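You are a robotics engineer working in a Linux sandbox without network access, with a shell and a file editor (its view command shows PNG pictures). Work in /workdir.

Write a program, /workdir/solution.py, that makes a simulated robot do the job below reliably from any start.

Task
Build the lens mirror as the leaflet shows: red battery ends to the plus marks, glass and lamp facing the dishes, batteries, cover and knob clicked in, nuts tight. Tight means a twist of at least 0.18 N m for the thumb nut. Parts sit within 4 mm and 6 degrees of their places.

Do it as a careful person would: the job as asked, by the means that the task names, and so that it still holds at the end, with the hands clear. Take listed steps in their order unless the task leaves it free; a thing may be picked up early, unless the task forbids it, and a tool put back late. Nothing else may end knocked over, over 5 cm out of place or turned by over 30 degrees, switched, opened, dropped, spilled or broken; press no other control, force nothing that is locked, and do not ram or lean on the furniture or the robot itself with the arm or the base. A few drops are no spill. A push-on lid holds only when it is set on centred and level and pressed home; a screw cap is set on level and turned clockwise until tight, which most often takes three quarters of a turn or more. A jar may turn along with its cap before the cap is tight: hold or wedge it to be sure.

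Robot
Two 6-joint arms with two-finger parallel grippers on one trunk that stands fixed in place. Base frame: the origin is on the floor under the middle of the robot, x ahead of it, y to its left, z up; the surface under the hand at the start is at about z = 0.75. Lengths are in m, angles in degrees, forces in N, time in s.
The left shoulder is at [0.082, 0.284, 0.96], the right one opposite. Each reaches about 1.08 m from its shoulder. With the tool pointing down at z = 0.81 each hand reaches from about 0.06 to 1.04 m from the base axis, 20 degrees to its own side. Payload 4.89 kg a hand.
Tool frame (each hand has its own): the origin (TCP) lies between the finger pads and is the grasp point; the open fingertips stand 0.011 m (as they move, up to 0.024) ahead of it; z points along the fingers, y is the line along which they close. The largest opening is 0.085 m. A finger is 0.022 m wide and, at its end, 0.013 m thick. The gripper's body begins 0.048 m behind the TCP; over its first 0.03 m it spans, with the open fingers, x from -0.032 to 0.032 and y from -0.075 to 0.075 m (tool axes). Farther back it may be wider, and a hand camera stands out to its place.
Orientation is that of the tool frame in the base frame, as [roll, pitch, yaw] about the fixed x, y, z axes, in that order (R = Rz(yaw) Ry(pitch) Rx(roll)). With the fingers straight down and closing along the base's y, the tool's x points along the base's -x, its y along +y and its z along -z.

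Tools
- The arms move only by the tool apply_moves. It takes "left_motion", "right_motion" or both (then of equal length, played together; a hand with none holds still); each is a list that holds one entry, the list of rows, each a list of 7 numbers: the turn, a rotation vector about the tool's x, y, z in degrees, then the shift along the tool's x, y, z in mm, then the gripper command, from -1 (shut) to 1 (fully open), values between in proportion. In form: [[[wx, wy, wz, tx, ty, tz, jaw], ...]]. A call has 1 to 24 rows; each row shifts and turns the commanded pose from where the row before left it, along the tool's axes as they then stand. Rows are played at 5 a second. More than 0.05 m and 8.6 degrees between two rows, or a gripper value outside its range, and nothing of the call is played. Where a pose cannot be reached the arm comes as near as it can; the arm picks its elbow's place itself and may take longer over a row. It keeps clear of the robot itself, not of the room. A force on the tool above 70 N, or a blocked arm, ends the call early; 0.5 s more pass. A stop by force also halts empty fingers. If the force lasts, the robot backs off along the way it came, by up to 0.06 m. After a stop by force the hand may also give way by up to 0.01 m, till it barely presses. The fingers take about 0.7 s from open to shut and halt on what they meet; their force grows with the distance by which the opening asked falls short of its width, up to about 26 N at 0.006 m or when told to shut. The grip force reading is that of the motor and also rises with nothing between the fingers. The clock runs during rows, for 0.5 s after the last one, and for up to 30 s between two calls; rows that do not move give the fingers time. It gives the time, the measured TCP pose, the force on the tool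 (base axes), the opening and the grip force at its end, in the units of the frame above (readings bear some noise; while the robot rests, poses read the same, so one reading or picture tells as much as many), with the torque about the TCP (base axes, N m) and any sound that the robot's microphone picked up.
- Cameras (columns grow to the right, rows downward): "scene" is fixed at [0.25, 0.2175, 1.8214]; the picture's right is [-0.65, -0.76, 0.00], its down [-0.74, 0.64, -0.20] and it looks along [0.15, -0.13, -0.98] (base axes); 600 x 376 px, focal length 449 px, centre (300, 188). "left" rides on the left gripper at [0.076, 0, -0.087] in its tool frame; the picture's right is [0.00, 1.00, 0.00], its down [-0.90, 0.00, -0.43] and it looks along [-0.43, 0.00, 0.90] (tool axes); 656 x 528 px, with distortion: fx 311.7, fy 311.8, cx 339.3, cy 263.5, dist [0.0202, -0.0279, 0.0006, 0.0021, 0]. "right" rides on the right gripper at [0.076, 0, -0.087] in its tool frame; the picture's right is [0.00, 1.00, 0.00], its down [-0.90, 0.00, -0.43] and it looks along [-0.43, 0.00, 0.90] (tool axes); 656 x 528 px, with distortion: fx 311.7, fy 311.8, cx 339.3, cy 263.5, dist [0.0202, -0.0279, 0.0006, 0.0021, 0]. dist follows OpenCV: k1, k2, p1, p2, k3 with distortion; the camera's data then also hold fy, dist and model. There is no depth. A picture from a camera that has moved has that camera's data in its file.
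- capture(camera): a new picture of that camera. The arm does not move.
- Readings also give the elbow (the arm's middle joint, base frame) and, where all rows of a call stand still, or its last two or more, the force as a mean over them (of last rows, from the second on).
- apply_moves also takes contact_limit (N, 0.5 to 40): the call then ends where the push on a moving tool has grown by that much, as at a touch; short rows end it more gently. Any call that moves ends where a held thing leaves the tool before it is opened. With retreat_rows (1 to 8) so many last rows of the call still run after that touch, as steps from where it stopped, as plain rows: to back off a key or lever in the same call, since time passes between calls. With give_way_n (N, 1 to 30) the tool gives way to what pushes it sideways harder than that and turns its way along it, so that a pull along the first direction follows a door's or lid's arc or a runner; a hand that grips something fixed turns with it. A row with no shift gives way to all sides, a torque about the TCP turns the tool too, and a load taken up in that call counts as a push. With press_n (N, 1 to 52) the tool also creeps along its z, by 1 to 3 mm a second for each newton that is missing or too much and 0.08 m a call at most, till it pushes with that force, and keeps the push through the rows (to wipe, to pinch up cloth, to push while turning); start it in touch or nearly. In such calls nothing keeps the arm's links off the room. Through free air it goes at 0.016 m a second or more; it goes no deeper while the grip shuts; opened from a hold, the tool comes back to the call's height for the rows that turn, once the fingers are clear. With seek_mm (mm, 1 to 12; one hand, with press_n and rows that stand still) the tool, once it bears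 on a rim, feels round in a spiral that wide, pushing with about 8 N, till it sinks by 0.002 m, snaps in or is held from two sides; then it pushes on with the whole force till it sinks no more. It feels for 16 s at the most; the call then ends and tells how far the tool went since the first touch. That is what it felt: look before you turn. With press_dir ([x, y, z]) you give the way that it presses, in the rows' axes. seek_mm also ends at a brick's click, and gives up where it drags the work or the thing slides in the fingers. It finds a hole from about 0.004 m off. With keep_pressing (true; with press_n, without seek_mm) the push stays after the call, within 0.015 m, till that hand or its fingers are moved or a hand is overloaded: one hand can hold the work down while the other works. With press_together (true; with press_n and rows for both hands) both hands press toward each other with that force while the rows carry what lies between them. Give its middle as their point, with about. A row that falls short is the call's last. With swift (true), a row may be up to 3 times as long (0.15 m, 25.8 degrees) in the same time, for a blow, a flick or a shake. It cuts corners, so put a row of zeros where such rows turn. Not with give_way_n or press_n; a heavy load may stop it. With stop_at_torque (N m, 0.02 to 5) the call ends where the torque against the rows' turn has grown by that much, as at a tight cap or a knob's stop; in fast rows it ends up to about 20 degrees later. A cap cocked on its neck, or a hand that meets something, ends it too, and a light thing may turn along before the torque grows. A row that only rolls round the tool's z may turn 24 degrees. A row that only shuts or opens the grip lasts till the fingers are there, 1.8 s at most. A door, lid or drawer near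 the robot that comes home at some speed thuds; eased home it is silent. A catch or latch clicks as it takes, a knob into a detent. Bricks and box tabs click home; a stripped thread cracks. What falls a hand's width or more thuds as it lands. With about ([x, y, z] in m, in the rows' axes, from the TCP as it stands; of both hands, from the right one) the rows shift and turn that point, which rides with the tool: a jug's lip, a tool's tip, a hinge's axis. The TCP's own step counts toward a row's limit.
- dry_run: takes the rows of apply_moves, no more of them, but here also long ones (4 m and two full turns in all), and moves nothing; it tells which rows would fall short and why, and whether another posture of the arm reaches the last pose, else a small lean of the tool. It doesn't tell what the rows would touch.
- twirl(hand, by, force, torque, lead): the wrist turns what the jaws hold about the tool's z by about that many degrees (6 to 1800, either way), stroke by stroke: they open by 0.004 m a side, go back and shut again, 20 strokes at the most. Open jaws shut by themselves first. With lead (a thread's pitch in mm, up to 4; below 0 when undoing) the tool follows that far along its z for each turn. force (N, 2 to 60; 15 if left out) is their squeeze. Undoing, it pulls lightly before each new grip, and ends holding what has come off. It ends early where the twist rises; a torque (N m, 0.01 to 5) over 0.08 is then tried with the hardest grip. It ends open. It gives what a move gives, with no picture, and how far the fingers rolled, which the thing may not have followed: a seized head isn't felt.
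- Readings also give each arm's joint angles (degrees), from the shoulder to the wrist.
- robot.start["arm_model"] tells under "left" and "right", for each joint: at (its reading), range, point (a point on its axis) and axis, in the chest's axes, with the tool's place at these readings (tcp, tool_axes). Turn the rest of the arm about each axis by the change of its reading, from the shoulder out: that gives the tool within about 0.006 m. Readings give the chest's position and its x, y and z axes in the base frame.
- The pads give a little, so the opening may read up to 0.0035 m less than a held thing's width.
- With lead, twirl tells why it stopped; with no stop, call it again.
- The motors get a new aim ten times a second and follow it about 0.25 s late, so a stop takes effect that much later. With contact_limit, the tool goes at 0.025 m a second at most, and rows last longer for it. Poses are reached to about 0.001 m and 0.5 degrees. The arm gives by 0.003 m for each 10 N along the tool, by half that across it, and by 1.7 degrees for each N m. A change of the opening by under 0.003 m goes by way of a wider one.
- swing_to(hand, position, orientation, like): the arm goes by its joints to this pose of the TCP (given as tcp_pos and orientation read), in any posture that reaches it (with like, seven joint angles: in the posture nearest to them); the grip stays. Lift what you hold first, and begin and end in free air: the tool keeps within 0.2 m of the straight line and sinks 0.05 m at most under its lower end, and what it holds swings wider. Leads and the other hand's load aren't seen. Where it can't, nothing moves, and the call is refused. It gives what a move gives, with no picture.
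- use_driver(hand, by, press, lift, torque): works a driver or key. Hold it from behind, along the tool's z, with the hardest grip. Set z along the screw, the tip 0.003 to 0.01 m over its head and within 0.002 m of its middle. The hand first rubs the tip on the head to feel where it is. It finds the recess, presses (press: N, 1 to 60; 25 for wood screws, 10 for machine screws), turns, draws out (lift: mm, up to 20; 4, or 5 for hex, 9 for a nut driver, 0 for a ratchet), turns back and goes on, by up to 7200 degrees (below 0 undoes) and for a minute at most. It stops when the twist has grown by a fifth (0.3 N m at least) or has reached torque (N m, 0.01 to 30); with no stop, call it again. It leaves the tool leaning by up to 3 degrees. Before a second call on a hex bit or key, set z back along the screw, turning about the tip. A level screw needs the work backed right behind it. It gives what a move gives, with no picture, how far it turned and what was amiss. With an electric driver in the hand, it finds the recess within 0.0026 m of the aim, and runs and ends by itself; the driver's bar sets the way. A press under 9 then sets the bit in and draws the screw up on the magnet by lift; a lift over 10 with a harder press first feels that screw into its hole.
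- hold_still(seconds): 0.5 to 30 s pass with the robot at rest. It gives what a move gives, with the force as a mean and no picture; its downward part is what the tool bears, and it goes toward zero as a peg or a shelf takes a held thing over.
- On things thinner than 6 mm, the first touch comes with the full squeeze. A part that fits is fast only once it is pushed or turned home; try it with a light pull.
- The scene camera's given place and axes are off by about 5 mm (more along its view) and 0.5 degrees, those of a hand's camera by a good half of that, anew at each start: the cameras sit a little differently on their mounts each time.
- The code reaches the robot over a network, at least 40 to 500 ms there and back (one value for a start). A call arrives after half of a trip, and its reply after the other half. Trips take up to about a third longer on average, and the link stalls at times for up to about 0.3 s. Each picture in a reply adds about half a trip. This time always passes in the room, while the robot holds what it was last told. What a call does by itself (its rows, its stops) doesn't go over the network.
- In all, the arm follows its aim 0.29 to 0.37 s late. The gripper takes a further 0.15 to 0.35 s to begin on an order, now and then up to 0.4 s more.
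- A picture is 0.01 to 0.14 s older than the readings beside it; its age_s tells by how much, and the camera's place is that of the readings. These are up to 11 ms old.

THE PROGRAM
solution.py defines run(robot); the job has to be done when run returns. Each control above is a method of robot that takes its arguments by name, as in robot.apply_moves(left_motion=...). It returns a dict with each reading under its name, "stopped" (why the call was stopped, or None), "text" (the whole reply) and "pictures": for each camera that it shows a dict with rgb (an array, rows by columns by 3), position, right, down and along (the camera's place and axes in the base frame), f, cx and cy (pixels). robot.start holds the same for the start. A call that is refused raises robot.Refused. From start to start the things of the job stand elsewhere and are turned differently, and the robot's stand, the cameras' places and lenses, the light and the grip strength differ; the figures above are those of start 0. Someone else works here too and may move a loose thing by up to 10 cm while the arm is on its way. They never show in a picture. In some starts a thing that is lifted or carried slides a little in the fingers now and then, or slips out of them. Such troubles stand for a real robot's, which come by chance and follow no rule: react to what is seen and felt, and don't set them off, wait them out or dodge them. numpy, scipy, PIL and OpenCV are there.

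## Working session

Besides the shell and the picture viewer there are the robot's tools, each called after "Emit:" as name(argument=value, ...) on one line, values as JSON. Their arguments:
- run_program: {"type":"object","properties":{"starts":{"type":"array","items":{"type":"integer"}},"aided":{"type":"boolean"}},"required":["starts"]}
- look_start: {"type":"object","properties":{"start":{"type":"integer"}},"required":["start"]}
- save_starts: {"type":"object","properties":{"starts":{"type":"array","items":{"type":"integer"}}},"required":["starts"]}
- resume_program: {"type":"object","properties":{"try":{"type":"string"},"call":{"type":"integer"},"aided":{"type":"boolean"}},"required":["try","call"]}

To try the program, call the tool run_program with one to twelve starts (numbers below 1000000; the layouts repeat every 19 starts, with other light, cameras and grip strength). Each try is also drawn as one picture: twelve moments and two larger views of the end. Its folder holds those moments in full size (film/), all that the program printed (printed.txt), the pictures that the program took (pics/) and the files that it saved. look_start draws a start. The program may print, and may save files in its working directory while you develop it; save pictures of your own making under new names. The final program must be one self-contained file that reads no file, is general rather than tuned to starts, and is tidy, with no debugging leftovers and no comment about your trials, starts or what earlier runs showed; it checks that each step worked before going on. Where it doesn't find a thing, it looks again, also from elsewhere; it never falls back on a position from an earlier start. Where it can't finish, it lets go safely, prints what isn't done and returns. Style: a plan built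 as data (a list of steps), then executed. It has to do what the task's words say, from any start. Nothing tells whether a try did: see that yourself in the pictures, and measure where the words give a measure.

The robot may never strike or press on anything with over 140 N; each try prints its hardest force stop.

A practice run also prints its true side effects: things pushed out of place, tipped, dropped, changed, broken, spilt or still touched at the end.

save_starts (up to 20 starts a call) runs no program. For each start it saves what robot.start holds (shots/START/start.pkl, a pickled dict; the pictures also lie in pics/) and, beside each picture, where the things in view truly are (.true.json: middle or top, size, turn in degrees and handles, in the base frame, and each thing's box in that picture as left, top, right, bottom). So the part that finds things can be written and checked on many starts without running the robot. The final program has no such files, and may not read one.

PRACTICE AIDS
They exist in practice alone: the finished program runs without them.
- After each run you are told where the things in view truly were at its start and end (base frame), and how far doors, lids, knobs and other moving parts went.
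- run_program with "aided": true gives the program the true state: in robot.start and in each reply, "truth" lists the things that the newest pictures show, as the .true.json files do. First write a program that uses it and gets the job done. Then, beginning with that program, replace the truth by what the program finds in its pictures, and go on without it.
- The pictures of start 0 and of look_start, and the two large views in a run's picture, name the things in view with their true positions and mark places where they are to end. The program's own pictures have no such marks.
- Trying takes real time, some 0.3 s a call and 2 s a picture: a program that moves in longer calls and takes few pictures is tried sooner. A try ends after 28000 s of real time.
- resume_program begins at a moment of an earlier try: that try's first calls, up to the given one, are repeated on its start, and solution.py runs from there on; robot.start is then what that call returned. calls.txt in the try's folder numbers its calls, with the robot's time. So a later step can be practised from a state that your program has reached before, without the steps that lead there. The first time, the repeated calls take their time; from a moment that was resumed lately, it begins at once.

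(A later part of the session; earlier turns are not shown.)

Emit:
run_program(starts=[0,1,2,5,7,8,11,15,16,17], aided=true)

```text
start 0: the program ran to its end; ended at 431 s after 150 calls; force stops 0; side effects: none; picture: runs/013_start0/film.png
truly, at the start (base frame, m): grooved post middle [0.518, 0.284, 0.853], turned -90.0 degrees; lens dish middle [0.368, -0.33, 0.758], turned -101.0 degrees; grooved post middle [0.518, 0.214, 0.853], turned -90.0 degrees; lens dish middle [0.296, 0.026, 0.762], turned 116.0 degrees; round mirror middle [0.518, -0.183, 0.819], turned -90.0 degrees; lamp bar middle [0.481, -0.277, 0.763], turned 91.0 degrees; battery middle [0.447, 0.398, 0.757], turned -158.0 degrees; battery middle [0.31, 0.116, 0.763], turned 71.0 degrees; battery middle [0.517, 0.003, 0.763], turned -171.0 degrees; thumb nut middle [0.616, 0.028, 0.757], turned 40.0 degrees; thumb nut middle [0.478, 0.221, 0.763], turned -144.0 degrees; battery cover middle [0.358, 0.415, 0.758], turned -132.0 degrees; dimmer knob middle [0.44, -0.201, 0.763], turned -171.0 degrees; mirror leaflet middle [0.807, -0.009, 0.883], turned -95.0 degrees; mirror foot middle [0.423, 0.029, 0.775], turned -90.0 degrees; mirror board middle [0.433, 0.029, 0.766], turned -90.0 degrees
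truly, at the end (base frame, m): grooved post middle [0.518, 0.284, 0.853], turned -90.0 degrees; lens dish middle [0.368, -0.33, 0.758], turned -101.0 degrees; grooved post middle [0.518, 0.214, 0.853], turned -90.0 degrees; lens dish middle [0.296, 0.026, 0.762], turned 116.0 degrees; round mirror middle [0.518, -0.183, 0.819], turned -90.0 degrees; lamp bar middle [0.481, -0.277, 0.763], turned 91.0 degrees; battery middle [0.447, 0.398, 0.757], turned -158.0 degrees; battery middle [0.472, 0.027, 0.778], turned -15.0 degrees; battery middle [0.517, 0.003, 0.763], turned -171.0 degrees; thumb nut middle [0.616, 0.028, 0.757], turned 40.0 degrees; thumb nut middle [0.478, 0.221, 0.763], turned -144.0 degrees; battery cover middle [0.358, 0.415, 0.758], turned -132.0 degrees; dimmer knob middle [0.44, -0.201, 0.763], turned -171.0 degrees; bottle brush middle [0.428, -0.495, 0.812], turned -90.0 degrees; short peg middle [0.468, -0.54, 0.78], turned -90.0 degrees; long peg middle [0.543, -0.555, 0.795], turned -90.0 degrees
truly, parts that move: brown mailer right inner wall turns from 90 (shut) to 0 (open) degrees: -0 at the start, -0 to -0 on the way, -0 at the end
  middle battery: forced drop
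  middle battery: the fingers have no room at the battery
  middle battery: the fingers have no room at the battery
  middle battery: the fingers have no room at the battery
  middle battery: the fingers have no room at the battery
  middle battery: the fingers have no room at the battery
  middle battery: the fingers have no room at the battery
not done: middle battery, left battery, right battery, battery cover

start 1: the program ran to its end; ended at 789 s after 413 calls; force stops 0; side effects: none; picture: runs/013_start1/film.png
truly, at the start (base frame, m): grooved post middle [0.468, 0.284, 0.853], turned -90.0 degrees; lens dish middle [0.252, -0.015, 0.764], turned 136.0 degrees; grooved post middle [0.468, 0.214, 0.853], turned -90.0 degrees; lens dish middle [0.567, -0.114, 0.758], turned 164.0 degrees; round mirror middle [0.468, -0.183, 0.819], turned -90.0 degrees; lamp bar middle [0.405, -0.303, 0.76], turned 6.0 degrees; battery middle [0.373, 0.396, 0.757], turned -94.0 degrees; battery middle [0.281, 0.285, 0.763], turned 98.0 degrees; battery middle [0.594, 0.135, 0.757], turned 167.0 degrees; thumb nut middle [0.216, 0.092, 0.757], turned 126.0 degrees; thumb nut middle [0.262, 0.412, 0.757], turned 157.0 degrees; battery cover middle [0.451, 0.373, 0.762], turned 63.0 degrees; dimmer knob middle [0.505, -0.216, 0.763], turned 157.0 degrees; mirror leaflet middle [0.742, 0.076, 0.883], turned -81.0 degrees; wipes box middle [0.413, 0.53, 0.758], turned -95.0 degrees; mirror foot middle [0.373, 0.029, 0.775], turned -90.0 degrees
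truly, at the end (base frame, m): grooved post middle [0.468, 0.284, 0.853], turned -90.0 degrees; lens dish middle [0.252, -0.015, 0.763], turned 136.0 degrees; grooved post middle [0.468, 0.214, 0.853], turned -90.0 degrees; lens dish middle [0.567, -0.114, 0.758], turned 164.0 degrees; round mirror middle [0.468, -0.183, 0.819], turned -90.0 degrees; lamp bar middle [0.405, -0.303, 0.759], turned 6.0 degrees; thumb nut middle [0.216, 0.092, 0.757], turned 126.0 degrees; thumb nut middle [0.262, 0.412, 0.757], turned 157.0 degrees; battery cover middle [0.408, 0.029, 0.79], turned 90.0 degrees; dimmer knob middle [0.505, -0.216, 0.763], turned 157.0 degrees; bottle brush middle [0.378, -0.495, 0.812], turned -90.0 degrees; long peg middle [0.493, -0.555, 0.795], turned -90.0 degrees; short peg middle [0.418, -0.54, 0.78], turned -90.0 degrees; long peg middle [0.493, -0.495, 0.795], turned -90.0 degrees; long peg middle [0.493, -0.435, 0.795], turned -90.0 degrees; short peg middle [0.418, -0.45, 0.78], turned -90.0 degrees
truly, parts that move: brown mailer right inner wall turns from 90 (shut) to 0 (open) degrees: -0 at the start, -0 to -0 on the way, -0 at the end; brown mailer right wall top turns from 90 (shut) to 0 (open) degrees: -0 at the start, -0 to -0 on the way, -0 at the end
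  middle battery: forced drop
done: middle battery
  left battery: forced drop
  left battery: the battery did not come up with the fingers
done: left battery
  right battery: forced drop
done: right battery
done: battery cover
the lens mirror is built

start 2: the program ran to its end; ended at 680 s after 370 calls; force stops 0; side effects: none; picture: runs/013_start2/film.png
truly, at the start (base frame, m): grooved post middle [0.518, 0.284, 0.853], turned -90.0 degrees; lens dish middle [0.31, 0.057, 0.764], turned -140.0 degrees; grooved post middle [0.518, 0.214, 0.853], turned -90.0 degrees; lens dish middle [0.411, -0.147, 0.764], turned -43.0 degrees; round mirror middle [0.518, -0.183, 0.819], turned -90.0 degrees; lamp bar middle [0.616, -0.023, 0.76], turned 51.0 degrees; battery middle [0.399, 0.282, 0.763], turned -156.0 degrees; battery middle [0.533, 0.133, 0.763], turned -65.0 degrees; battery middle [0.307, 0.319, 0.763], turned -180.0 degrees; thumb nut middle [0.489, 0.323, 0.763], turned 94.0 degrees; thumb nut middle [0.322, -0.074, 0.763], turned -74.0 degrees; battery cover middle [0.581, 0.27, 0.762], turned -103.0 degrees; dimmer knob middle [0.321, -0.17, 0.763], turned -23.0 degrees; mirror foot middle [0.423, 0.029, 0.775], turned -90.0 degrees; mirror board middle [0.433, 0.029, 0.766], turned -90.0 degrees; mirror leaflet middle [0.813, 0.12, 0.883], turned -89.0 degrees
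truly, at the end (base frame, m): grooved post middle [0.518, 0.284, 0.853], turned -90.0 degrees; lens dish middle [0.31, 0.057, 0.764], turned -141.0 degrees; grooved post middle [0.518, 0.214, 0.853], turned -90.0 degrees; lens dish middle [0.411, -0.147, 0.764], turned -43.0 degrees; round mirror middle [0.518, -0.183, 0.819], turned -90.0 degrees; lamp bar middle [0.616, -0.023, 0.76], turned 51.0 degrees; thumb nut middle [0.489, 0.323, 0.763], turned 94.0 degrees; thumb nut middle [0.322, -0.074, 0.763], turned -74.0 degrees; battery cover middle [0.458, 0.029, 0.79], turned 90.0 degrees; dimmer knob middle [0.321, -0.17, 0.763], turned -23.0 degrees; bottle brush middle [0.428, -0.495, 0.812], turned -90.0 degrees; short peg middle [0.468, -0.54, 0.78], turned -90.0 degrees; long peg middle [0.543, -0.555, 0.795], turned -90.0 degrees; washed cap middle [0.361, -0.555, 0.767], turned -90.0 degrees; long peg middle [0.543, -0.495, 0.795], turned -90.0 degrees; washed cap middle [0.361, -0.495, 0.767], turned -90.0 degrees
truly, parts that move: brown mailer right inner wall turns from 90 (shut) to 0 (open) degrees: -0 at the start, -0 to -0 on the way, -0 at the end
  middle battery: forced drop
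done: middle battery
  left battery: forced drop
done: left battery
  right battery: forced drop
done: right battery
done: battery cover
the lens mirror is built

start 5: the program ran to its end; ended at 710 s after 345 calls; force stops 0; side effects: none; picture: runs/013_start5/film.png
truly, at the start (base frame, m): grooved post middle [0.518, 0.184, 0.853], turned -90.0 degrees; lens dish middle [0.579, -0.315, 0.761], turned 129.0 degrees; grooved post middle [0.518, 0.114, 0.853], turned -90.0 degrees; lens dish middle [0.604, -0.135, 0.758], turned -81.0 degrees; round mirror middle [0.518, -0.283, 0.819], turned -90.0 degrees; lamp bar middle [0.384, -0.247, 0.763], turned 146.0 degrees; battery middle [0.363, 0.094, 0.763], turned -103.0 degrees; battery middle [0.529, 0.01, 0.763], turned 3.0 degrees; battery middle [0.606, 0.127, 0.757], turned 68.0 degrees; thumb nut middle [0.28, 0.064, 0.757], turned -98.0 degrees; thumb nut middle [0.478, 0.274, 0.757], turned 101.0 degrees; battery cover middle [0.366, 0.28, 0.761], turned 44.0 degrees; dimmer knob middle [0.339, -0.384, 0.762], turned -163.0 degrees; long peg middle [0.543, -0.535, 0.795], turned -90.0 degrees; long peg middle [0.543, -0.595, 0.795], turned -90.0 degrees; mirror leaflet middle [0.75, -0.187, 0.883], turned -90.0 degrees
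truly, at the end (base frame, m): grooved post middle [0.518, 0.184, 0.853], turned -90.0 degrees; lens dish middle [0.58, -0.315, 0.761], turned 129.0 degrees; grooved post middle [0.518, 0.114, 0.853], turned -90.0 degrees; lens dish middle [0.604, -0.135, 0.758], turned -81.0 degrees; round mirror middle [0.518, -0.283, 0.819], turned -90.0 degrees; lamp bar middle [0.384, -0.247, 0.763], turned 146.0 degrees; thumb nut middle [0.28, 0.064, 0.757], turned -98.0 degrees; thumb nut middle [0.478, 0.274, 0.757], turned 101.0 degrees; battery cover middle [0.458, -0.071, 0.79], turned 90.0 degrees; dimmer knob middle [0.34, -0.384, 0.762], turned -163.0 degrees; bottle brush middle [0.428, -0.595, 0.812], turned -90.0 degrees; short peg middle [0.468, -0.55, 0.78], turned -90.0 degrees; long peg middle [0.543, -0.535, 0.795], turned -90.0 degrees; long peg middle [0.543, -0.595, 0.795], turned -90.0 degrees; washed cap middle [0.361, -0.535, 0.767], turned -90.0 degrees; short peg middle [0.468, -0.64, 0.78], turned -90.0 degrees
truly, parts that move: brown mailer right inner wall turns from 90 (shut) to 0 (open) degrees: -0 at the start, -0 to -0 on the way, -0 at the end; brown mailer right wall top turns from 90 (shut) to 0 (open) degrees: -0 at the start, -0 to -0 on the way, -0 at the end; brown mailer right outer wall turns from 90 (shut) to 0 (open) degrees: -0 at the start, -0 to -0 on the way, -0 at the end
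  middle battery: forced drop
done: middle battery
  left battery: forced drop
done: left battery
  right battery: forced drop
done: right battery
done: battery cover
the lens mirror is built

start 7: the program ran to its end; ended at 576 s after 344 calls; force stops 0; side effects: none; picture: runs/013_start7/film.png
truly, at the start (base frame, m): grooved post middle [0.568, 0.134, 0.853], turned -90.0 degrees; lens dish middle [0.329, -0.4, 0.758], turned 12.0 degrees; grooved post middle [0.568, 0.064, 0.853], turned -90.0 degrees; lens dish middle [0.34, -0.194, 0.761], turned -124.0 degrees; round mirror middle [0.568, -0.333, 0.819], turned -90.0 degrees; lamp bar middle [0.476, -0.333, 0.763], turned -90.0 degrees; battery middle [0.419, 0.208, 0.76], turned 7.0 degrees; battery middle [0.606, 0.212, 0.757], turned -108.0 degrees; battery middle [0.49, 0.168, 0.763], turned 35.0 degrees; thumb nut middle [0.441, 0.276, 0.757], turned 133.0 degrees; thumb nut middle [0.319, 0.09, 0.757], turned -122.0 degrees; battery cover middle [0.627, -0.099, 0.763], turned -62.0 degrees; dimmer knob middle [0.328, -0.258, 0.757], turned -100.0 degrees; mirror foot middle [0.473, -0.121, 0.775], turned -90.0 degrees; mirror board middle [0.483, -0.121, 0.766], turned -90.0 degrees; wipes box middle [0.513, 0.38, 0.758], turned -95.0 degrees
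truly, at the end (base frame, m): grooved post middle [0.568, 0.134, 0.853], turned -90.0 degrees; lens dish middle [0.329, -0.4, 0.758], turned 12.0 degrees; grooved post middle [0.568, 0.064, 0.853], turned -90.0 degrees; lens dish middle [0.339, -0.194, 0.761], turned -124.0 degrees; round mirror middle [0.568, -0.333, 0.819], turned -90.0 degrees; lamp bar middle [0.476, -0.333, 0.763], turned -90.0 degrees; battery middle [0.509, -0.143, 0.771], turned 90.0 degrees; thumb nut middle [0.441, 0.276, 0.757], turned 133.0 degrees; thumb nut middle [0.319, 0.09, 0.757], turned -122.0 degrees; battery cover middle [0.509, -0.121, 0.79], turned -90.0 degrees; dimmer knob middle [0.328, -0.258, 0.757], turned -100.0 degrees; bottle brush middle [0.478, -0.645, 0.812], turned -90.0 degrees; washed cap middle [0.411, -0.585, 0.767], turned -90.0 degrees; short peg middle [0.518, -0.6, 0.78], turned -90.0 degrees; washed cap middle [0.411, -0.645, 0.767], turned -90.0 degrees; long peg middle [0.593, -0.585, 0.795], turned -90.0 degrees
truly, parts that move: brown mailer right outer wall turns from 90 (shut) to 0 (open) degrees: -0 at the start, -0 to -0 on the way, -0 at the end; brown mailer right wall top turns from 90 (shut) to 0 (open) degrees: -0 at the start, -0 to -0 on the way, -0 at the end; brown mailer right front ear turns from 90 (shut) to 0 (open) degrees: -0 at the start, -0 to -0 on the way, -0 at the end; brown mailer right inner wall turns from 90 (shut) to 0 (open) degrees: -0 at the start, -0 to -0 on the way, -0 at the end
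  middle battery: forced drop
done: middle battery
  left battery: forced drop
done: left battery
  right battery: forced drop
done: right battery
done: battery cover
the lens mirror is built

start 8: the program ran to its end; ended at 722 s after 349 calls; force stops 0; side effects: none; picture: runs/013_start8/film.png
truly, at the start (base frame, m): grooved post middle [0.518, 0.284, 0.853], turned -90.0 degrees; lens dish middle [0.575, -0.246, 0.761], turned -65.0 degrees; grooved post middle [0.518, 0.214, 0.853], turned -90.0 degrees; lens dish middle [0.26, -0.112, 0.758], turned -71.0 degrees; round mirror middle [0.518, -0.183, 0.819], turned -90.0 degrees; lamp bar middle [0.441, -0.306, 0.757], turned -171.0 degrees; battery middle [0.269, 0.138, 0.757], turned 135.0 degrees; battery middle [0.277, 0.31, 0.757], turned 43.0 degrees; battery middle [0.278, -0.035, 0.757], turned 83.0 degrees; thumb nut middle [0.586, 0.096, 0.757], turned 22.0 degrees; thumb nut middle [0.345, 0.19, 0.763], turned -90.0 degrees; battery cover middle [0.451, 0.309, 0.764], turned 108.0 degrees; dimmer knob middle [0.268, -0.267, 0.757], turned -107.0 degrees; mirror leaflet middle [0.772, -0.095, 0.883], turned -105.0 degrees; mirror board middle [0.433, 0.029, 0.766], turned -90.0 degrees; long peg middle [0.543, -0.435, 0.795], turned -90.0 degrees
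truly, at the end (base frame, m): grooved post middle [0.518, 0.284, 0.853], turned -90.0 degrees; lens dish middle [0.575, -0.246, 0.761], turned -65.0 degrees; grooved post middle [0.518, 0.214, 0.853], turned -90.0 degrees; lens dish middle [0.26, -0.112, 0.758], turned -71.0 degrees; round mirror middle [0.518, -0.183, 0.819], turned -90.0 degrees; lamp bar middle [0.441, -0.306, 0.757], turned -171.0 degrees; battery middle [0.269, 0.138, 0.757], turned 135.0 degrees; battery middle [0.277, 0.31, 0.757], turned 43.0 degrees; battery middle [0.278, -0.035, 0.757], turned 83.0 degrees; thumb nut middle [0.586, 0.096, 0.757], turned 22.0 degrees; thumb nut middle [0.345, 0.19, 0.763], turned -90.0 degrees; battery cover middle [0.451, 0.309, 0.764], turned 108.0 degrees; dimmer knob middle [0.268, -0.267, 0.757], turned -107.0 degrees; bottle brush middle [0.428, -0.495, 0.812], turned -90.0 degrees; short peg middle [0.468, -0.54, 0.78], turned -90.0 degrees; long peg middle [0.543, -0.555, 0.795], turned -90.0 degrees
truly, parts that move: brown mailer right inner wall turns from 90 (shut) to 0 (open) degrees: -0 at the start, -0 to -0 on the way, -0 at the end; brown mailer right front ear turns from 90 (shut) to 0 (open) degrees: -0 at the start, -0 to -0 on the way, -0 at the end; brown mailer front wall turns from 90 (shut) to 0 (open) degrees: 0 at the start, 0 to 0 on the way, 0 at the end; brown mailer right outer wall turns from 90 (shut) to 0 (open) degrees: -0 at the start, -0 to -0 on the way, -0 at the end; brown mailer right wall top turns from 90 (shut) to 0 (open) degrees: -0 at the start, -0 to -0 on the way, -0 at the end; brown mailer right back ear turns from 90 (shut) to 0 (open) degrees: 0 at the start, 0 to 0 on the way, 0 at the end; brown mailer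 lid turns from 90 (shut) to 0 (open) degrees: -0 at the start, -0 to -0 on the way, -0 at the end; brown mailer back wall turns from 90 (shut) to 0 (open) degrees: -0 at the start, -0 to -0 on the way, -0 at the end
  middle battery: no battery is to be seen
not done: middle battery, left battery, right battery, battery cover

start 11: the program ran to its end; ended at 667 s after 372 calls; force stops 0; side effects: none; picture: runs/013_start11/film.png
truly, at the start (base frame, m): grooved post middle [0.518, 0.234, 0.853], turned -90.0 degrees; lens dish middle [0.396, -0.263, 0.764], turned -16.0 degrees; grooved post middle [0.518, 0.164, 0.853], turned -90.0 degrees; lens dish middle [0.558, -0.072, 0.764], turned 49.0 degrees; round mirror middle [0.518, -0.233, 0.819], turned -90.0 degrees; lamp bar middle [0.459, -0.26, 0.763], turned 83.0 degrees; battery middle [0.253, 0.008, 0.757], turned 53.0 degrees; battery middle [0.328, 0.326, 0.757], turned -112.0 degrees; battery middle [0.269, 0.155, 0.757], turned 175.0 degrees; thumb nut middle [0.535, 0.32, 0.757], turned -138.0 degrees; thumb nut middle [0.314, 0.244, 0.763], turned 94.0 degrees; battery cover middle [0.656, 0.167, 0.758], turned 47.0 degrees; dimmer knob middle [0.566, -0.212, 0.762], turned 8.0 degrees; mirror leaflet middle [0.717, -0.156, 0.883], turned -93.0 degrees; wipes box middle [0.463, 0.48, 0.758], turned -95.0 degrees; mirror foot middle [0.423, -0.021, 0.775], turned -90.0 degrees
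truly, at the end (base frame, m): grooved post middle [0.518, 0.234, 0.853], turned -90.0 degrees; lens dish middle [0.396, -0.263, 0.764], turned -16.0 degrees; grooved post middle [0.518, 0.164, 0.853], turned -90.0 degrees; lens dish middle [0.558, -0.072, 0.764], turned 49.0 degrees; round mirror middle [0.518, -0.233, 0.819], turned -90.0 degrees; lamp bar middle [0.459, -0.26, 0.763], turned 83.0 degrees; thumb nut middle [0.535, 0.32, 0.757], turned -138.0 degrees; thumb nut middle [0.314, 0.244, 0.763], turned 94.0 degrees; battery cover middle [0.458, -0.021, 0.79], turned 90.0 degrees; dimmer knob middle [0.566, -0.212, 0.762], turned 8.0 degrees; bottle brush middle [0.428, -0.545, 0.812], turned -90.0 degrees; short peg middle [0.468, -0.59, 0.78], turned -90.0 degrees; short peg middle [0.468, -0.5, 0.78], turned -90.0 degrees; long peg middle [0.543, -0.545, 0.795], turned -90.0 degrees; long peg middle [0.543, -0.605, 0.795], turned -90.0 degrees; washed cap middle [0.361, -0.545, 0.767], turned -90.0 degrees
truly, parts that move: brown mailer right inner wall turns from 90 (shut) to 0 (open) degrees: -0 at the start, -0 to -0 on the way, -0 at the end
  middle battery: forced drop
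done: middle battery
  left battery: the battery did not come up with the fingers
  left battery: forced drop
done: left battery
  right battery: forced drop
done: right battery
done: battery cover
the lens mirror is built

start 15: the program ran to its end; ended at 666 s after 342 calls; force stops 0; side effects: none; picture: runs/013_start15/film.png
truly, at the start (base frame, m): grooved post middle [0.518, 0.284, 0.853], turned -90.0 degrees; lens dish middle [0.303, -0.323, 0.758], turned 110.0 degrees; grooved post middle [0.518, 0.214, 0.853], turned -90.0 degrees; lens dish middle [0.263, 0.091, 0.758], turned -30.0 degrees; round mirror middle [0.518, -0.183, 0.819], turned -90.0 degrees; lamp bar middle [0.622, -0.007, 0.757], turned -82.0 degrees; battery middle [0.429, 0.297, 0.763], turned -56.0 degrees; battery middle [0.502, 0.164, 0.763], turned 152.0 degrees; battery middle [0.268, -0.023, 0.757], turned 50.0 degrees; thumb nut middle [0.287, 0.261, 0.757], turned -96.0 degrees; thumb nut middle [0.612, 0.294, 0.757], turned 115.0 degrees; battery cover middle [0.464, 0.419, 0.758], turned -32.0 degrees; dimmer knob middle [0.301, -0.26, 0.762], turned 31.0 degrees; mirror foot middle [0.423, 0.029, 0.775], turned -90.0 degrees; mirror board middle [0.433, 0.029, 0.766], turned -90.0 degrees; mirror leaflet middle [0.811, 0.084, 0.883], turned -86.0 degrees
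truly, at the end (base frame, m): grooved post middle [0.518, 0.284, 0.853], turned -90.0 degrees; lens dish middle [0.303, -0.323, 0.758], turned 110.0 degrees; grooved post middle [0.518, 0.214, 0.853], turned -90.0 degrees; lens dish middle [0.263, 0.091, 0.758], turned -30.0 degrees; round mirror middle [0.518, -0.183, 0.819], turned -90.0 degrees; lamp bar middle [0.622, -0.007, 0.757], turned -82.0 degrees; thumb nut middle [0.287, 0.261, 0.757], turned -96.0 degrees; thumb nut middle [0.612, 0.294, 0.757], turned 115.0 degrees; battery cover middle [0.458, 0.029, 0.79], turned -90.0 degrees; dimmer knob middle [0.301, -0.26, 0.762], turned 31.0 degrees; bottle brush middle [0.428, -0.495, 0.812], turned -90.0 degrees; short peg middle [0.468, -0.54, 0.78], turned -90.0 degrees; long peg middle [0.543, -0.555, 0.795], turned -90.0 degrees; washed cap middle [0.361, -0.555, 0.767], turned -90.0 degrees; long peg middle [0.543, -0.495, 0.795], turned -90.0 degrees; washed cap middle [0.361, -0.495, 0.767], turned -90.0 degrees
truly, parts that move: brown mailer right inner wall turns from 90 (shut) to 0 (open) degrees: -0 at the start, -0 to -0 on the way, -0 at the end
  middle battery: forced drop
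done: middle battery
  left battery: forced drop
done: left battery
  right battery: forced drop
done: right battery
done: battery cover
the lens mirror is built

start 16: the program ran to its end; ended at 676 s after 367 calls; force stops 0; side effects: none; picture: runs/013_start16/film.png
truly, at the start (base frame, m): grooved post middle [0.618, 0.284, 0.853], turned -90.0 degrees; lens dish middle [0.361, -0.221, 0.758], turned 22.0 degrees; grooved post middle [0.618, 0.214, 0.853], turned -90.0 degrees; lens dish middle [0.686, -0.167, 0.758], turned 143.0 degrees; round mirror middle [0.618, -0.183, 0.819], turned -90.0 degrees; lamp bar middle [0.541, -0.343, 0.757], turned -14.0 degrees; battery middle [0.395, 0.314, 0.761], turned 67.0 degrees; battery middle [0.467, 0.354, 0.76], turned -173.0 degrees; battery middle [0.653, 0.308, 0.763], turned -12.0 degrees; thumb nut middle [0.407, 0.02, 0.763], turned 46.0 degrees; thumb nut middle [0.725, 0.108, 0.757], turned -169.0 degrees; battery cover middle [0.562, 0.232, 0.764], turned -95.0 degrees; dimmer knob middle [0.577, -0.193, 0.763], turned -4.0 degrees; mirror foot middle [0.523, 0.029, 0.775], turned -90.0 degrees; mirror board middle [0.533, 0.029, 0.766], turned -90.0 degrees; long peg middle [0.643, -0.435, 0.795], turned -90.0 degrees
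truly, at the end (base frame, m): grooved post middle [0.618, 0.284, 0.853], turned -90.0 degrees; lens dish middle [0.361, -0.221, 0.758], turned 22.0 degrees; grooved post middle [0.618, 0.214, 0.853], turned -90.0 degrees; lens dish middle [0.686, -0.167, 0.758], turned 143.0 degrees; round mirror middle [0.618, -0.183, 0.819], turned -90.0 degrees; lamp bar middle [0.541, -0.343, 0.757], turned -14.0 degrees; thumb nut middle [0.407, 0.02, 0.763], turned 46.0 degrees; thumb nut middle [0.725, 0.108, 0.757], turned -169.0 degrees; battery cover middle [0.558, 0.029, 0.79], turned -90.0 degrees; dimmer knob middle [0.577, -0.193, 0.763], turned -4.0 degrees; bottle brush middle [0.528, -0.495, 0.812], turned -90.0 degrees; washed cap middle [0.461, -0.555, 0.767], turned -90.0 degrees; washed cap middle [0.461, -0.495, 0.767], turned -90.0 degrees; lens box middle [0.458, 0.535, 0.759], turned -86.0 degrees; washed cap middle [0.461, -0.435, 0.767], turned -90.0 degrees; short peg middle [0.568, -0.54, 0.78], turned -90.0 degrees
truly, parts that move: brown mailer right inner wall turns from 90 (shut) to 0 (open) degrees: -0 at the start, -0 to -0 on the way, -0 at the end
  middle battery: forced drop
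done: middle battery
  left battery: the fingers met something on their way to the battery
  left battery: forced drop
done: left battery
  right battery: forced drop
done: right battery
done: battery cover
the lens mirror is built

start 17: the program ran to its end; ended at 738 s after 336 calls; force stops 0; side effects: none; picture: runs/013_start17/film.png
truly, at the start (base frame, m): grooved post middle [0.618, 0.134, 0.853], turned -90.0 degrees; lens dish middle [0.386, -0.336, 0.758], turned 47.0 degrees; grooved post middle [0.618, 0.064, 0.853], turned -90.0 degrees; lens dish middle [0.423, -0.441, 0.762], turned -66.0 degrees; round mirror middle [0.618, -0.333, 0.819], turned -90.0 degrees; lamp bar middle [0.665, -0.055, 0.762], turned -104.0 degrees; battery middle [0.456, 0.03, 0.763], turned 149.0 degrees; battery middle [0.6, 0.231, 0.757], turned 69.0 degrees; battery middle [0.553, 0.015, 0.763], turned 162.0 degrees; thumb nut middle [0.362, -0.138, 0.757], turned 103.0 degrees; thumb nut middle [0.547, 0.1, 0.763], turned 62.0 degrees; battery cover middle [0.513, 0.245, 0.758], turned 118.0 degrees; dimmer knob middle [0.687, -0.287, 0.757], turned 11.0 degrees; long peg middle [0.643, -0.585, 0.795], turned -90.0 degrees; bottle brush middle [0.528, -0.645, 0.812], turned -90.0 degrees; short peg middle [0.568, -0.6, 0.78], turned -90.0 degrees
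truly, at the end (base frame, m): grooved post middle [0.618, 0.134, 0.853], turned -90.0 degrees; lens dish middle [0.386, -0.336, 0.758], turned 47.0 degrees; grooved post middle [0.618, 0.064, 0.853], turned -90.0 degrees; lens dish middle [0.423, -0.442, 0.761], turned -66.0 degrees; round mirror middle [0.618, -0.333, 0.819], turned -90.0 degrees; lamp bar middle [0.666, -0.055, 0.762], turned -104.0 degrees; battery middle [0.558, -0.091, 0.784], turned 18.0 degrees; battery middle [0.558, -0.1, 0.773], turned 94.0 degrees; battery middle [0.558, -0.121, 0.771], turned 90.0 degrees; thumb nut middle [0.362, -0.138, 0.757], turned 103.0 degrees; thumb nut middle [0.547, 0.1, 0.763], turned 62.0 degrees; battery cover middle [0.513, 0.245, 0.758], turned 118.0 degrees; dimmer knob middle [0.687, -0.287, 0.757], turned 11.0 degrees; bottle brush middle [0.528, -0.645, 0.812], turned -90.0 degrees; washed cap middle [0.461, -0.585, 0.767], turned -90.0 degrees; washed cap middle [0.461, -0.645, 0.767], turned -90.0 degrees
truly, parts that move: brown mailer right front ear turns from 90 (shut) to 0 (open) degrees: -0 at the start, -0 to -0 on the way, -0 at the end; brown mailer right outer wall turns from 90 (shut) to 0 (open) degrees: -0 at the start, -0 to -0 on the way, -0 at the end; brown mailer right wall top turns from 90 (shut) to 0 (open) degrees: -0 at the start, -0 to -0 on the way, -0 at the end; brown mailer right inner wall turns from 90 (shut) to 0 (open) degrees: -0 at the start, -0 to -0 on the way, -0 at the end
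  middle battery: forced drop
done: middle battery
  left battery: forced drop
  left battery: the fingers have no room at the battery
  left battery: the battery did not click in
  left battery: the battery did not come up with the fingers
  left battery: the fingers have no room at the battery
  left battery: the battery did not come up with the fingers
  left battery: the fingers have no room at the battery
not done: left battery, right battery, battery cover
```

```bash
cd /workdir && cut -c1-200 runs/013_start8/trace.txt | grep -v "pic v\| \. " | head -50; echo; grep -v "pic v\| \. " runs/013_start17/trace.txt | grep -v "mirror\|post\|dish\|knob\|nut\|lamp\|cover" | cut -c1-200 | sed -n '12,70p'
```

```text
[34 60] STOCK 32 0
[34 60] CAL left [411.3,544.4,783.3] [0.0,0.0,90.1] [3.6,-0.7,-4.8] [0.0,-0.8,0.1]
[34 60] CAL right [412.5,544.1,787.0] [0.0,0.0,90.0] [0.0,0.0,0.0] [0.0,0.0,0.0]
[34 60] LEAF [([0.2, -0.4, -0.042], [0.354, 0.4, 0.245])]
[34 60] STEP middle battery
[35 60]    DRY left hand would fall short: row 10, 11, 12 (row 10: the arm would meet the robot's body; short by 0.033 m and 4.0 degrees; no clear posture reaches the last pos
[36 60]    DRY left hand would fall short: row 12, 13, 14 (row 12: the arm would meet the robot's body; short by 0.027 m and 3.0 degrees; no clear posture reaches the last pos
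[37 60]    DRY left hand would fall short: row 13, 14, 15 (row 13: the arm would meet the robot's body; short by 0.021 m and 3.0 degrees; no clear posture reaches the last pos
[51 108] STOCK 15 0
[61 141] STOCK 21 0
[71 178] STOCK 18 0
[81 213] STOCK 23 0
[90 250] STOCK 13 0
[97 272]    DRY left hand would fall short: row 11, 12, 13 (row 11: the arm would meet the robot's body; short by 0.004 m and 4.0 degrees; no clear posture reaches the last pos
[98 272]    DRY left hand would fall short: row 15, 16, 18, 19, 20 (row 15: the arm would meet the robot's body; short by 0.005 m and 4.0 degrees; no clear posture reaches the 
[99 272]    DRY left hand would fall short: row 20, 21, 22 (row 20: the arm would meet the robot's body; short by 0.024 m and 0.0 degrees; no clear posture reaches the last pos
[100 272]    DRY left hand would fall short: row 14, 15, 16 (row 14: the arm would meet the robot's body; short by 0.007 m and 8.0 degrees; no clear posture reaches the last pos
[101 272]    DRY left hand would fall short: row 22, 23 (row 22: the arm would meet the robot's body; short by 0.019 m and 0.0 degrees; no clear posture reaches the last pose fr
[102 272]    DRY left hand would fall short: row 22, 23, 24 (row 22: the arm would meet the robot's body; short by 0.017 m and 0.0 degrees; no clear posture reaches the last pos
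[103 272]    DRY left hand would fall short: row 10, 11, 12, 13, 14 (row 10: the arm would meet the robot's body; short by 0.008 m and 6.0 degrees; no clear posture reaches the 
[104 272]    DRY left hand would fall short: row 14, 15, 16, 17 (row 14: the arm would meet the robot's body; short by 0.009 m and 7.0 degrees; no clear posture reaches the last
[105 272]    DRY left hand would fall short: row 17, 19, 20, 21 (row 17: the arm would meet the robot's body; short by 0.004 m and 3.0 degrees; no clear posture reaches the last
[109 281] STOCK 16 0
[110 281]    DRY left hand would fall short: row 3, 4, 5, 6 (row 3: the arm would meet the robot's body; short by 0.007 m and 2.0 degrees; no clear posture reaches the last pose
[111 281]    DRY left hand would fall short: row 7, 8, 9, 10, 11, 12 (row 7: the arm would meet the robot's body; short by 0.025 m and 6.0 degrees; no clear posture reaches the 
[112 281]    DRY left hand would fall short: row 11, 12, 13, 14 (row 11: the arm would meet the robot's body; short by 0.009 m and 0.0 degrees; no clear posture reaches the last
[113 281]    DRY left hand would fall short: row 8, 9, 10 (row 8: the arm would meet the robot's body; short by 0.016 m and 7.0 degrees; no clear posture reaches the last pose f
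[114 281]    DRY left hand would fall short: row 11, 12, 13, 15, 16 (row 11: the arm would meet the robot's body; short by 0.016 m and 7.0 degrees; no clear posture reaches the 
[115 281]    DRY left hand would fall short: row 12, 13, 14, 15, 16, 17, 18 (row 12: the arm would meet the robot's body; short by 0.01 m and 5.0 degrees; no clear posture reach
[116 281]    DRY left hand would fall short: row 5, 6, 7, 8, 9, 10, 11, 12 (row 5: the arm would meet the robot's body; short by 0.011 m and 3.0 degrees; another posture of the 
[117 281]    DRY left hand would fall short: row 8, 9, 10, 11, 12, 13, 14, 15, 16, 17, 18 (row 8: the arm would meet the robot's body; short by 0.009 m and 3.0 degrees; another 
[118 281]    DRY left hand would fall short: row 9, 10, 11, 12, 13, 14, 15, 16, 17, 18, 19, 20 (row 9: the arm would meet the robot's body; short by 0.006 m and 2.0 degrees; ano
[119 281]    DRY left hand would fall short: row 4, 5, 6 (row 4: the arm would meet the robot's body; short by 0.01 m and 2.0 degrees; no clear posture reaches the last pose fro
[120 281]    DRY left hand would fall short: row 8, 9 (row 8: the arm would meet the robot's body; short by 0.012 m and 3.0 degrees; no clear posture reaches the last pose from 
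[121 281]    DRY left hand would fall short: row 13 (row 13: the arm would meet the robot's body; short by 0.008 m and 0.0 degrees; no clear posture reaches the last pose from h
[125 305]    DRY left hand would fall short: row 12, 13, 14, 15 (row 12: the arm would meet the robot's body; short by 0.004 m and 4.0 degrees; no clear posture reaches the last
[126 305]    DRY left hand would fall short: row 16, 17, 18 (row 16: the arm would meet the robot's body; short by 0.003 m and 4.0 degrees; no clear posture reaches the last pos
[127 305]    DRY left hand would fall short: row 18, 19, 21, 22, 23 (row 18: the arm would meet the robot's body; short by 0.005 m and 7.0 degrees; no clear posture reaches the 
[128 305]    DRY left hand would fall short: row 17, 18, 19 (row 17: the arm would meet the robot's body; short by 0.004 m and 7.0 degrees; no clear posture reaches the last pos
[129 305]    DRY left hand would fall short: row 20, 21, 22 (row 20: the arm would meet the robot's body; short by 0.003 m and 6.0 degrees; no clear posture reaches the last pos
[130 305]    DRY left hand would fall short: row 22, 23, 24 (row 22: the arm would meet the robot's body; short by 0.023 m and 0.0 degrees; no clear posture reaches the last pos
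[137 320] STOCK 18 0
[146 352] STOCK 10 0
[150 366]    DRY left hand would fall short: row 5, 6, 7, 8, 9, 10, 11, 12, 13, 14, 15, 16, 17, 18, 19 (row 5: the arm would meet the robot's body; short by 0.002 m and 3.0 degr
[151 366]    DRY left hand would fall short: row 9, 10, 11, 12, 13, 14, 15, 16, 17, 18, 19, 20, 21, 22, 23, 24 (row 9: the arm would meet the robot's body; short by 0.004 m and 
[152 366]    DRY left hand would fall short: row 21, 22, 23, 24 (row 21: the arm would meet the robot's body; short by 0.008 m and 0.0 degrees; no clear posture reaches the last
[153 366]    DRY left hand would fall short: row 7, 8, 9, 10, 11, 12, 13, 14, 15, 16, 17, 18, 19, 20, 21, 22, 23, 24 (row 7: the arm would meet the robot's body; short by 0.002 
[154 366]    DRY left hand would fall short: row 16, 17, 18, 19, 20, 21, 22, 23, 24 (row 16: the arm would meet the robot's body; short by 0.004 m and 8.0 degrees; no clear post
[155 366]    DRY left hand would fall short: row 22, 23, 24 (row 22: the arm would meet the robot's body; short by 0.029 m and 0.0 degrees; no clear posture reaches the last pos
[156 366]    DRY left hand would fall short: row 5, 6, 7, 8, 9, 10, 11, 12, 13, 14, 15, 16, 17, 18, 19 (row 5: the arm would meet the robot's body; short by 0.003 m and 3.0 degr

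[72 144]  LIFTED battery
[73 144] FORCED middle battery at 25 of 137
[75 150] TROUBLE <run_path>.Trouble: forced drop
[77 154] STEP middle battery
[88 171]   FIT battery ['v018', 'v019', 'v020'] 2 [76, 45, 86] [72, 43, 82] 0.95 [-64.1,150.3,-21.0] [-0.0,0.2,-121.4] moved [2.6,-1.5,0.1] [0.1,-0.1,0.0] est-true [0.3, 1.7, -0.5] tilt 25 yaw 149.0
[88 171]   FIT battery ['v018', 'v019', 'v020'] 2 [0, 27, 0] [0, 27, 0] 1.0 [77.6,351.0,-27.0] [0.0,0.5,158.8] moved [-0.1,-0.6,-0.3] [-0.0,-0.0,0.0] est-true [1.0, -0.6, -0.5] tilt 0 yaw 69.0
[88 171] STOCK 6 13
[88 171]      battery [-66.7,151.8,-21.0] [0.0,0.1,-121.4] est-true [-2.3, 3.2, -0.5] tilt 25 yaw 149.0
[88 171]      battery [77.8,351.6,-26.7] [0.0,0.4,158.8] est-true [1.2, 0.0, -0.2] tilt 0 yaw 69.0
[88 171]      battery [28.9,16.6,-2.5] [0.0,26.1,16.6] est-true [0.3, -0.0, -0.0] tilt 154 yaw 106.0
[88 171]  placed []
[93 196]  GRASP right True part [28.9,16.6,-2.5] [0.0,26.1,16.6] hold [-17.3,0.0,24.5] [180.0,24.0,180.0] 0.026000000000000002 6.9
[94 196]   FIT battery ['v021'] 2 [90] [89] 0.99 [28.5,16.7,-2.2] [-0.0,25.3,16.5] moved [-0.4,0.1,0.3] [0.2,-0.7,-0.1] est-true [-0.1, 0.1, 0.3] tilt 154 yaw 106.0
[104 213]  LIFTED battery
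[107 217]   FIT battery ['v022'] 1.5 [49] [35] 0.71 [37.0,0.2,26.4] [0.2,-0.2,0.3] moved [1.4,0.2,0.3] [0.0,-0.4,0.2] est-true [0.4, 0.6, -1.1] tilt 178 yaw 91.0
[107 217]   FIT battery ['v022'] 8.0 [53] [49] 0.92 [33.3,0.2,28.8] [0.2,1.9,0.6] moved [-2.3,0.2,2.8] [0.0,1.7,0.5] est-true [-3.3, 0.6, 1.3] tilt 178 yaw 91.0
[107 217]   HOLD [-15.4,-0.1,21.5] [-180.0,25.7,179.5] frame [522.8,-120.9,783.3] [-0.0,0.0,-0.0]
[112 224]   FIT battery ['v023'] 1.5 [55] [52] 0.95 [35.1,-0.1,11.4] [0.3,0.1,0.4] moved [0.1,0.1,0.0] [0.0,0.0,0.2] est-true [-2.5, 0.3, 1.9] tilt 178 yaw 91.0
[112 224]   FIT battery ['v023'] 8.0 [55] [52] 0.95 [34.8,-0.1,11.6] [0.3,0.2,0.3] moved [-0.2,0.1,0.2] [0.0,0.2,0.2] est-true [-2.8, 0.3, 2.1] tilt 178 yaw 91.0
[112 224]   HOLD [-15.5,-0.1,21.4] [-180.0,25.7,179.3] frame [523.0,-120.8,783.5] [-0.0,0.0,0.0]
[136 266]   FIT battery ['v024', 'v025'] 2 [82, 66] [77, 42] 0.8 [34.0,0.3,-12.6] [0.0,-0.4,-0.3] moved [-1.0,0.3,-0.1] [0.0,-0.4,-0.3] est-true [-0.6, 0.7, -0.1] tilt 168 yaw 89.0
[136 266]   FIT battery ['v024', 'v025'] 2 [63, 65] [58, 41] 0.77 [34.2,-0.3,-13.8] [0.0,-0.9,0.0] moved [-0.8,-0.3,-1.3] [0.0,-0.9,0.0] est-true [-0.4, 0.1, -1.3] tilt 168 yaw 89.0
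[136 266]   FIT battery ['v024', 'v025'] 2 [82, 67] [78, 37] 0.77 [33.8,0.8,-11.5] [-0.0,0.2,-0.6] moved [-1.2,0.8,1.0] [-0.0,0.2,-0.6] est-true [-0.8, 1.2, 1.0] tilt 168 yaw 89.0
[136 266] STEP left battery
[136 266]  placed ['middle battery']
[141 284]  GRASP left True part [77.8,351.6,-26.7] [0.0,0.4,158.8] hold [0.0,-0.0,20.6] [180.0,0.0,-0.0] 0.026000000000000002 6.8
[142 284]   FIT battery ['v026'] 2 [101] [95] 0.94 [77.9,351.8,-26.3] [0.0,0.2,159.1] moved [0.1,0.2,0.3] [0.1,0.2,0.3] est-true [1.3, 0.2, 0.2] tilt 0 yaw 69.0
[153 303]  LIFTED battery
[155 305] FORCED left battery at 25 of 332
[157 312] TROUBLE <run_path>.Trouble: forced drop
[159 316] STEP left battery
[169 330]   FIT battery ['v027', 'v028', 'v029'] 2 [8, 83, 76] [8, 82, 73] 0.98 [-64.1,150.1,-20.9] [0.0,-0.2,-121.2] moved [2.6,-1.7,0.2] [-0.2,0.1,0.2] est-true [0.3, 1.5, -0.4] tilt 25 yaw 149.0
[169 330] STOCK 5 13
[169 330]      battery [-66.7,151.8,-21.0] [0.0,0.1,-121.4] est-true [-2.3, 3.2, -0.5] tilt 25 yaw 149.0
[169 330]      battery [34.4,22.0,-5.4] [0.0,3.5,9.6] est-true [-0.2, 0.4, 0.1] tilt 173 yaw 99.0
[169 330]  placed ['middle battery']
[169 330] TROUBLE <run_path>.Trouble: the fingers have no room at the battery
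[169 330] STEP left battery
[179 370]   FIT battery ['v030', 'v031', 'v032'] 2 [76, 45, 85] [72, 43, 82] 0.96 [-64.1,150.1,-21.1] [0.0,-0.3,-121.3] moved [2.6,-1.7,-0.0] [-0.3,0.2,0.1] est-true [0.3, 1.5, -0.6] tilt 25 yaw 149.0
[179 370] STOCK 4 13
[179 370]      battery [-66.7,151.8,-21.0] [0.0,0.1,-121.4] est-true [-2.3, 3.2, -0.5] tilt 25 yaw 149.0
[179 370]      battery [-64.0,150.1,-20.8] [0.0,0.2,-121.5] est-true [0.4, 1.5, -0.3] tilt 25 yaw 149.0
[179 370]  placed ['middle battery']
[182 390]  GRASP left True part [-64.0,150.1,-20.8] [0.0,0.2,-121.5] hold [6.0,0.0,20.6] [180.0,0.0,180.0] 0.026000000000000002 10.0
[183 390]   FIT battery ['v033'] 2 [59] [59] 1.0 [-63.9,149.8,-20.7] [0.0,-0.1,-121.6] moved [0.0,-0.3,0.1] [-0.2,0.1,-0.2] est-true [0.5, 1.2, -0.2] tilt 25 yaw 149.0
[194 409]  LIFTED battery
[197 414]   FIT battery ['v034'] 1.5 [78] [59] 0.76 [35.0,22.6,24.1] [0.0,0.1,0.3] moved [0.2,-0.2,0.1] [-0.0,-0.1,0.3] est-true [0.4, 0.0, -0.4] tilt 24 yaw -90.0
[197 414]   FIT battery ['v034'] 8.0 [71] [51] 0.72 [38.1,22.7,23.2] [0.1,6.9,0.2] moved [3.3,-0.2,-0.8] [-0.0,6.7,0.2] est-true [3.5, 0.1, -1.3] tilt 24 yaw -90.0
[197 414]   FIT battery ['v034'] 8.0 [79] [63] 0.8 [34.3,22.7,24.8] [0.0,-0.1,0.3] moved [-0.4,-0.2,0.8] [-0.1,-0.3,0.3] est-true [-0.3, 0.1, 0.3] tilt 24 yaw -90.0
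[197 414]   HOLD [5.9,0.2,19.8] [180.0,-0.1,179.7] frame [523.2,-121.8,784.8] [0.0,0.0,0.1]
[200 418]   FIT battery ['v035'] 1.5 [78] [55] 0.71 [34.7,22.0,10.2] [0.1,0.2,-0.3] moved [-0.1,0.1,0.0] [0.0,0.1,-0.1] est-true [0.1, 0.4, -0.3] tilt 24 yaw -90.0
[200 418]   FIT battery ['v035'] 8.0 [88] [56] 0.64 [31.2,21.9,14.5] [0.1,2.2,0.1] moved [-3.6,-0.1,4.3] [0.0,2.1,0.3] est-true [-3.4, 0.3, 4.0] tilt 24 yaw -90.0
[200 418]   FIT battery ['v035'] 8.0 [88] [56] 0.64 [31.7,21.9,13.7] [0.1,1.2,-0.0] moved [-3.0,-0.0,3.5] [-0.0,1.1,0.2] est-true [-2.9, 0.3, 3.2] tilt 24 yaw -90.0
[200 418]   HOLD [5.9,0.1,19.8] [180.0,-0.0,179.8] frame [523.2,-121.6,784.8] [0.0,0.0,0.1]
[218 452] TROUBLE <run_path>.Trouble: the battery did not click in
[218 452] STEP left battery
[229 470]   FIT battery ['v036', 'v037', 'v038'] 2 [81, 4, 77] [0, 0, 1] 0.01 [-66.6,152.3,-21.0] [0.0,0.1,-121.4] moved [0.1,0.5,0.1] [0.1,-0.0,0.0] est-true [-101.2, 122.7, -21.5] tilt 101 yaw 76.0
[229 470] STOCK 3 12
[229 470]      battery [33.5,29.7,6.5] [-0.0,13.7,0.7] est-true [-1.1, 0.1, 6.0] tilt 101 yaw 76.0
```

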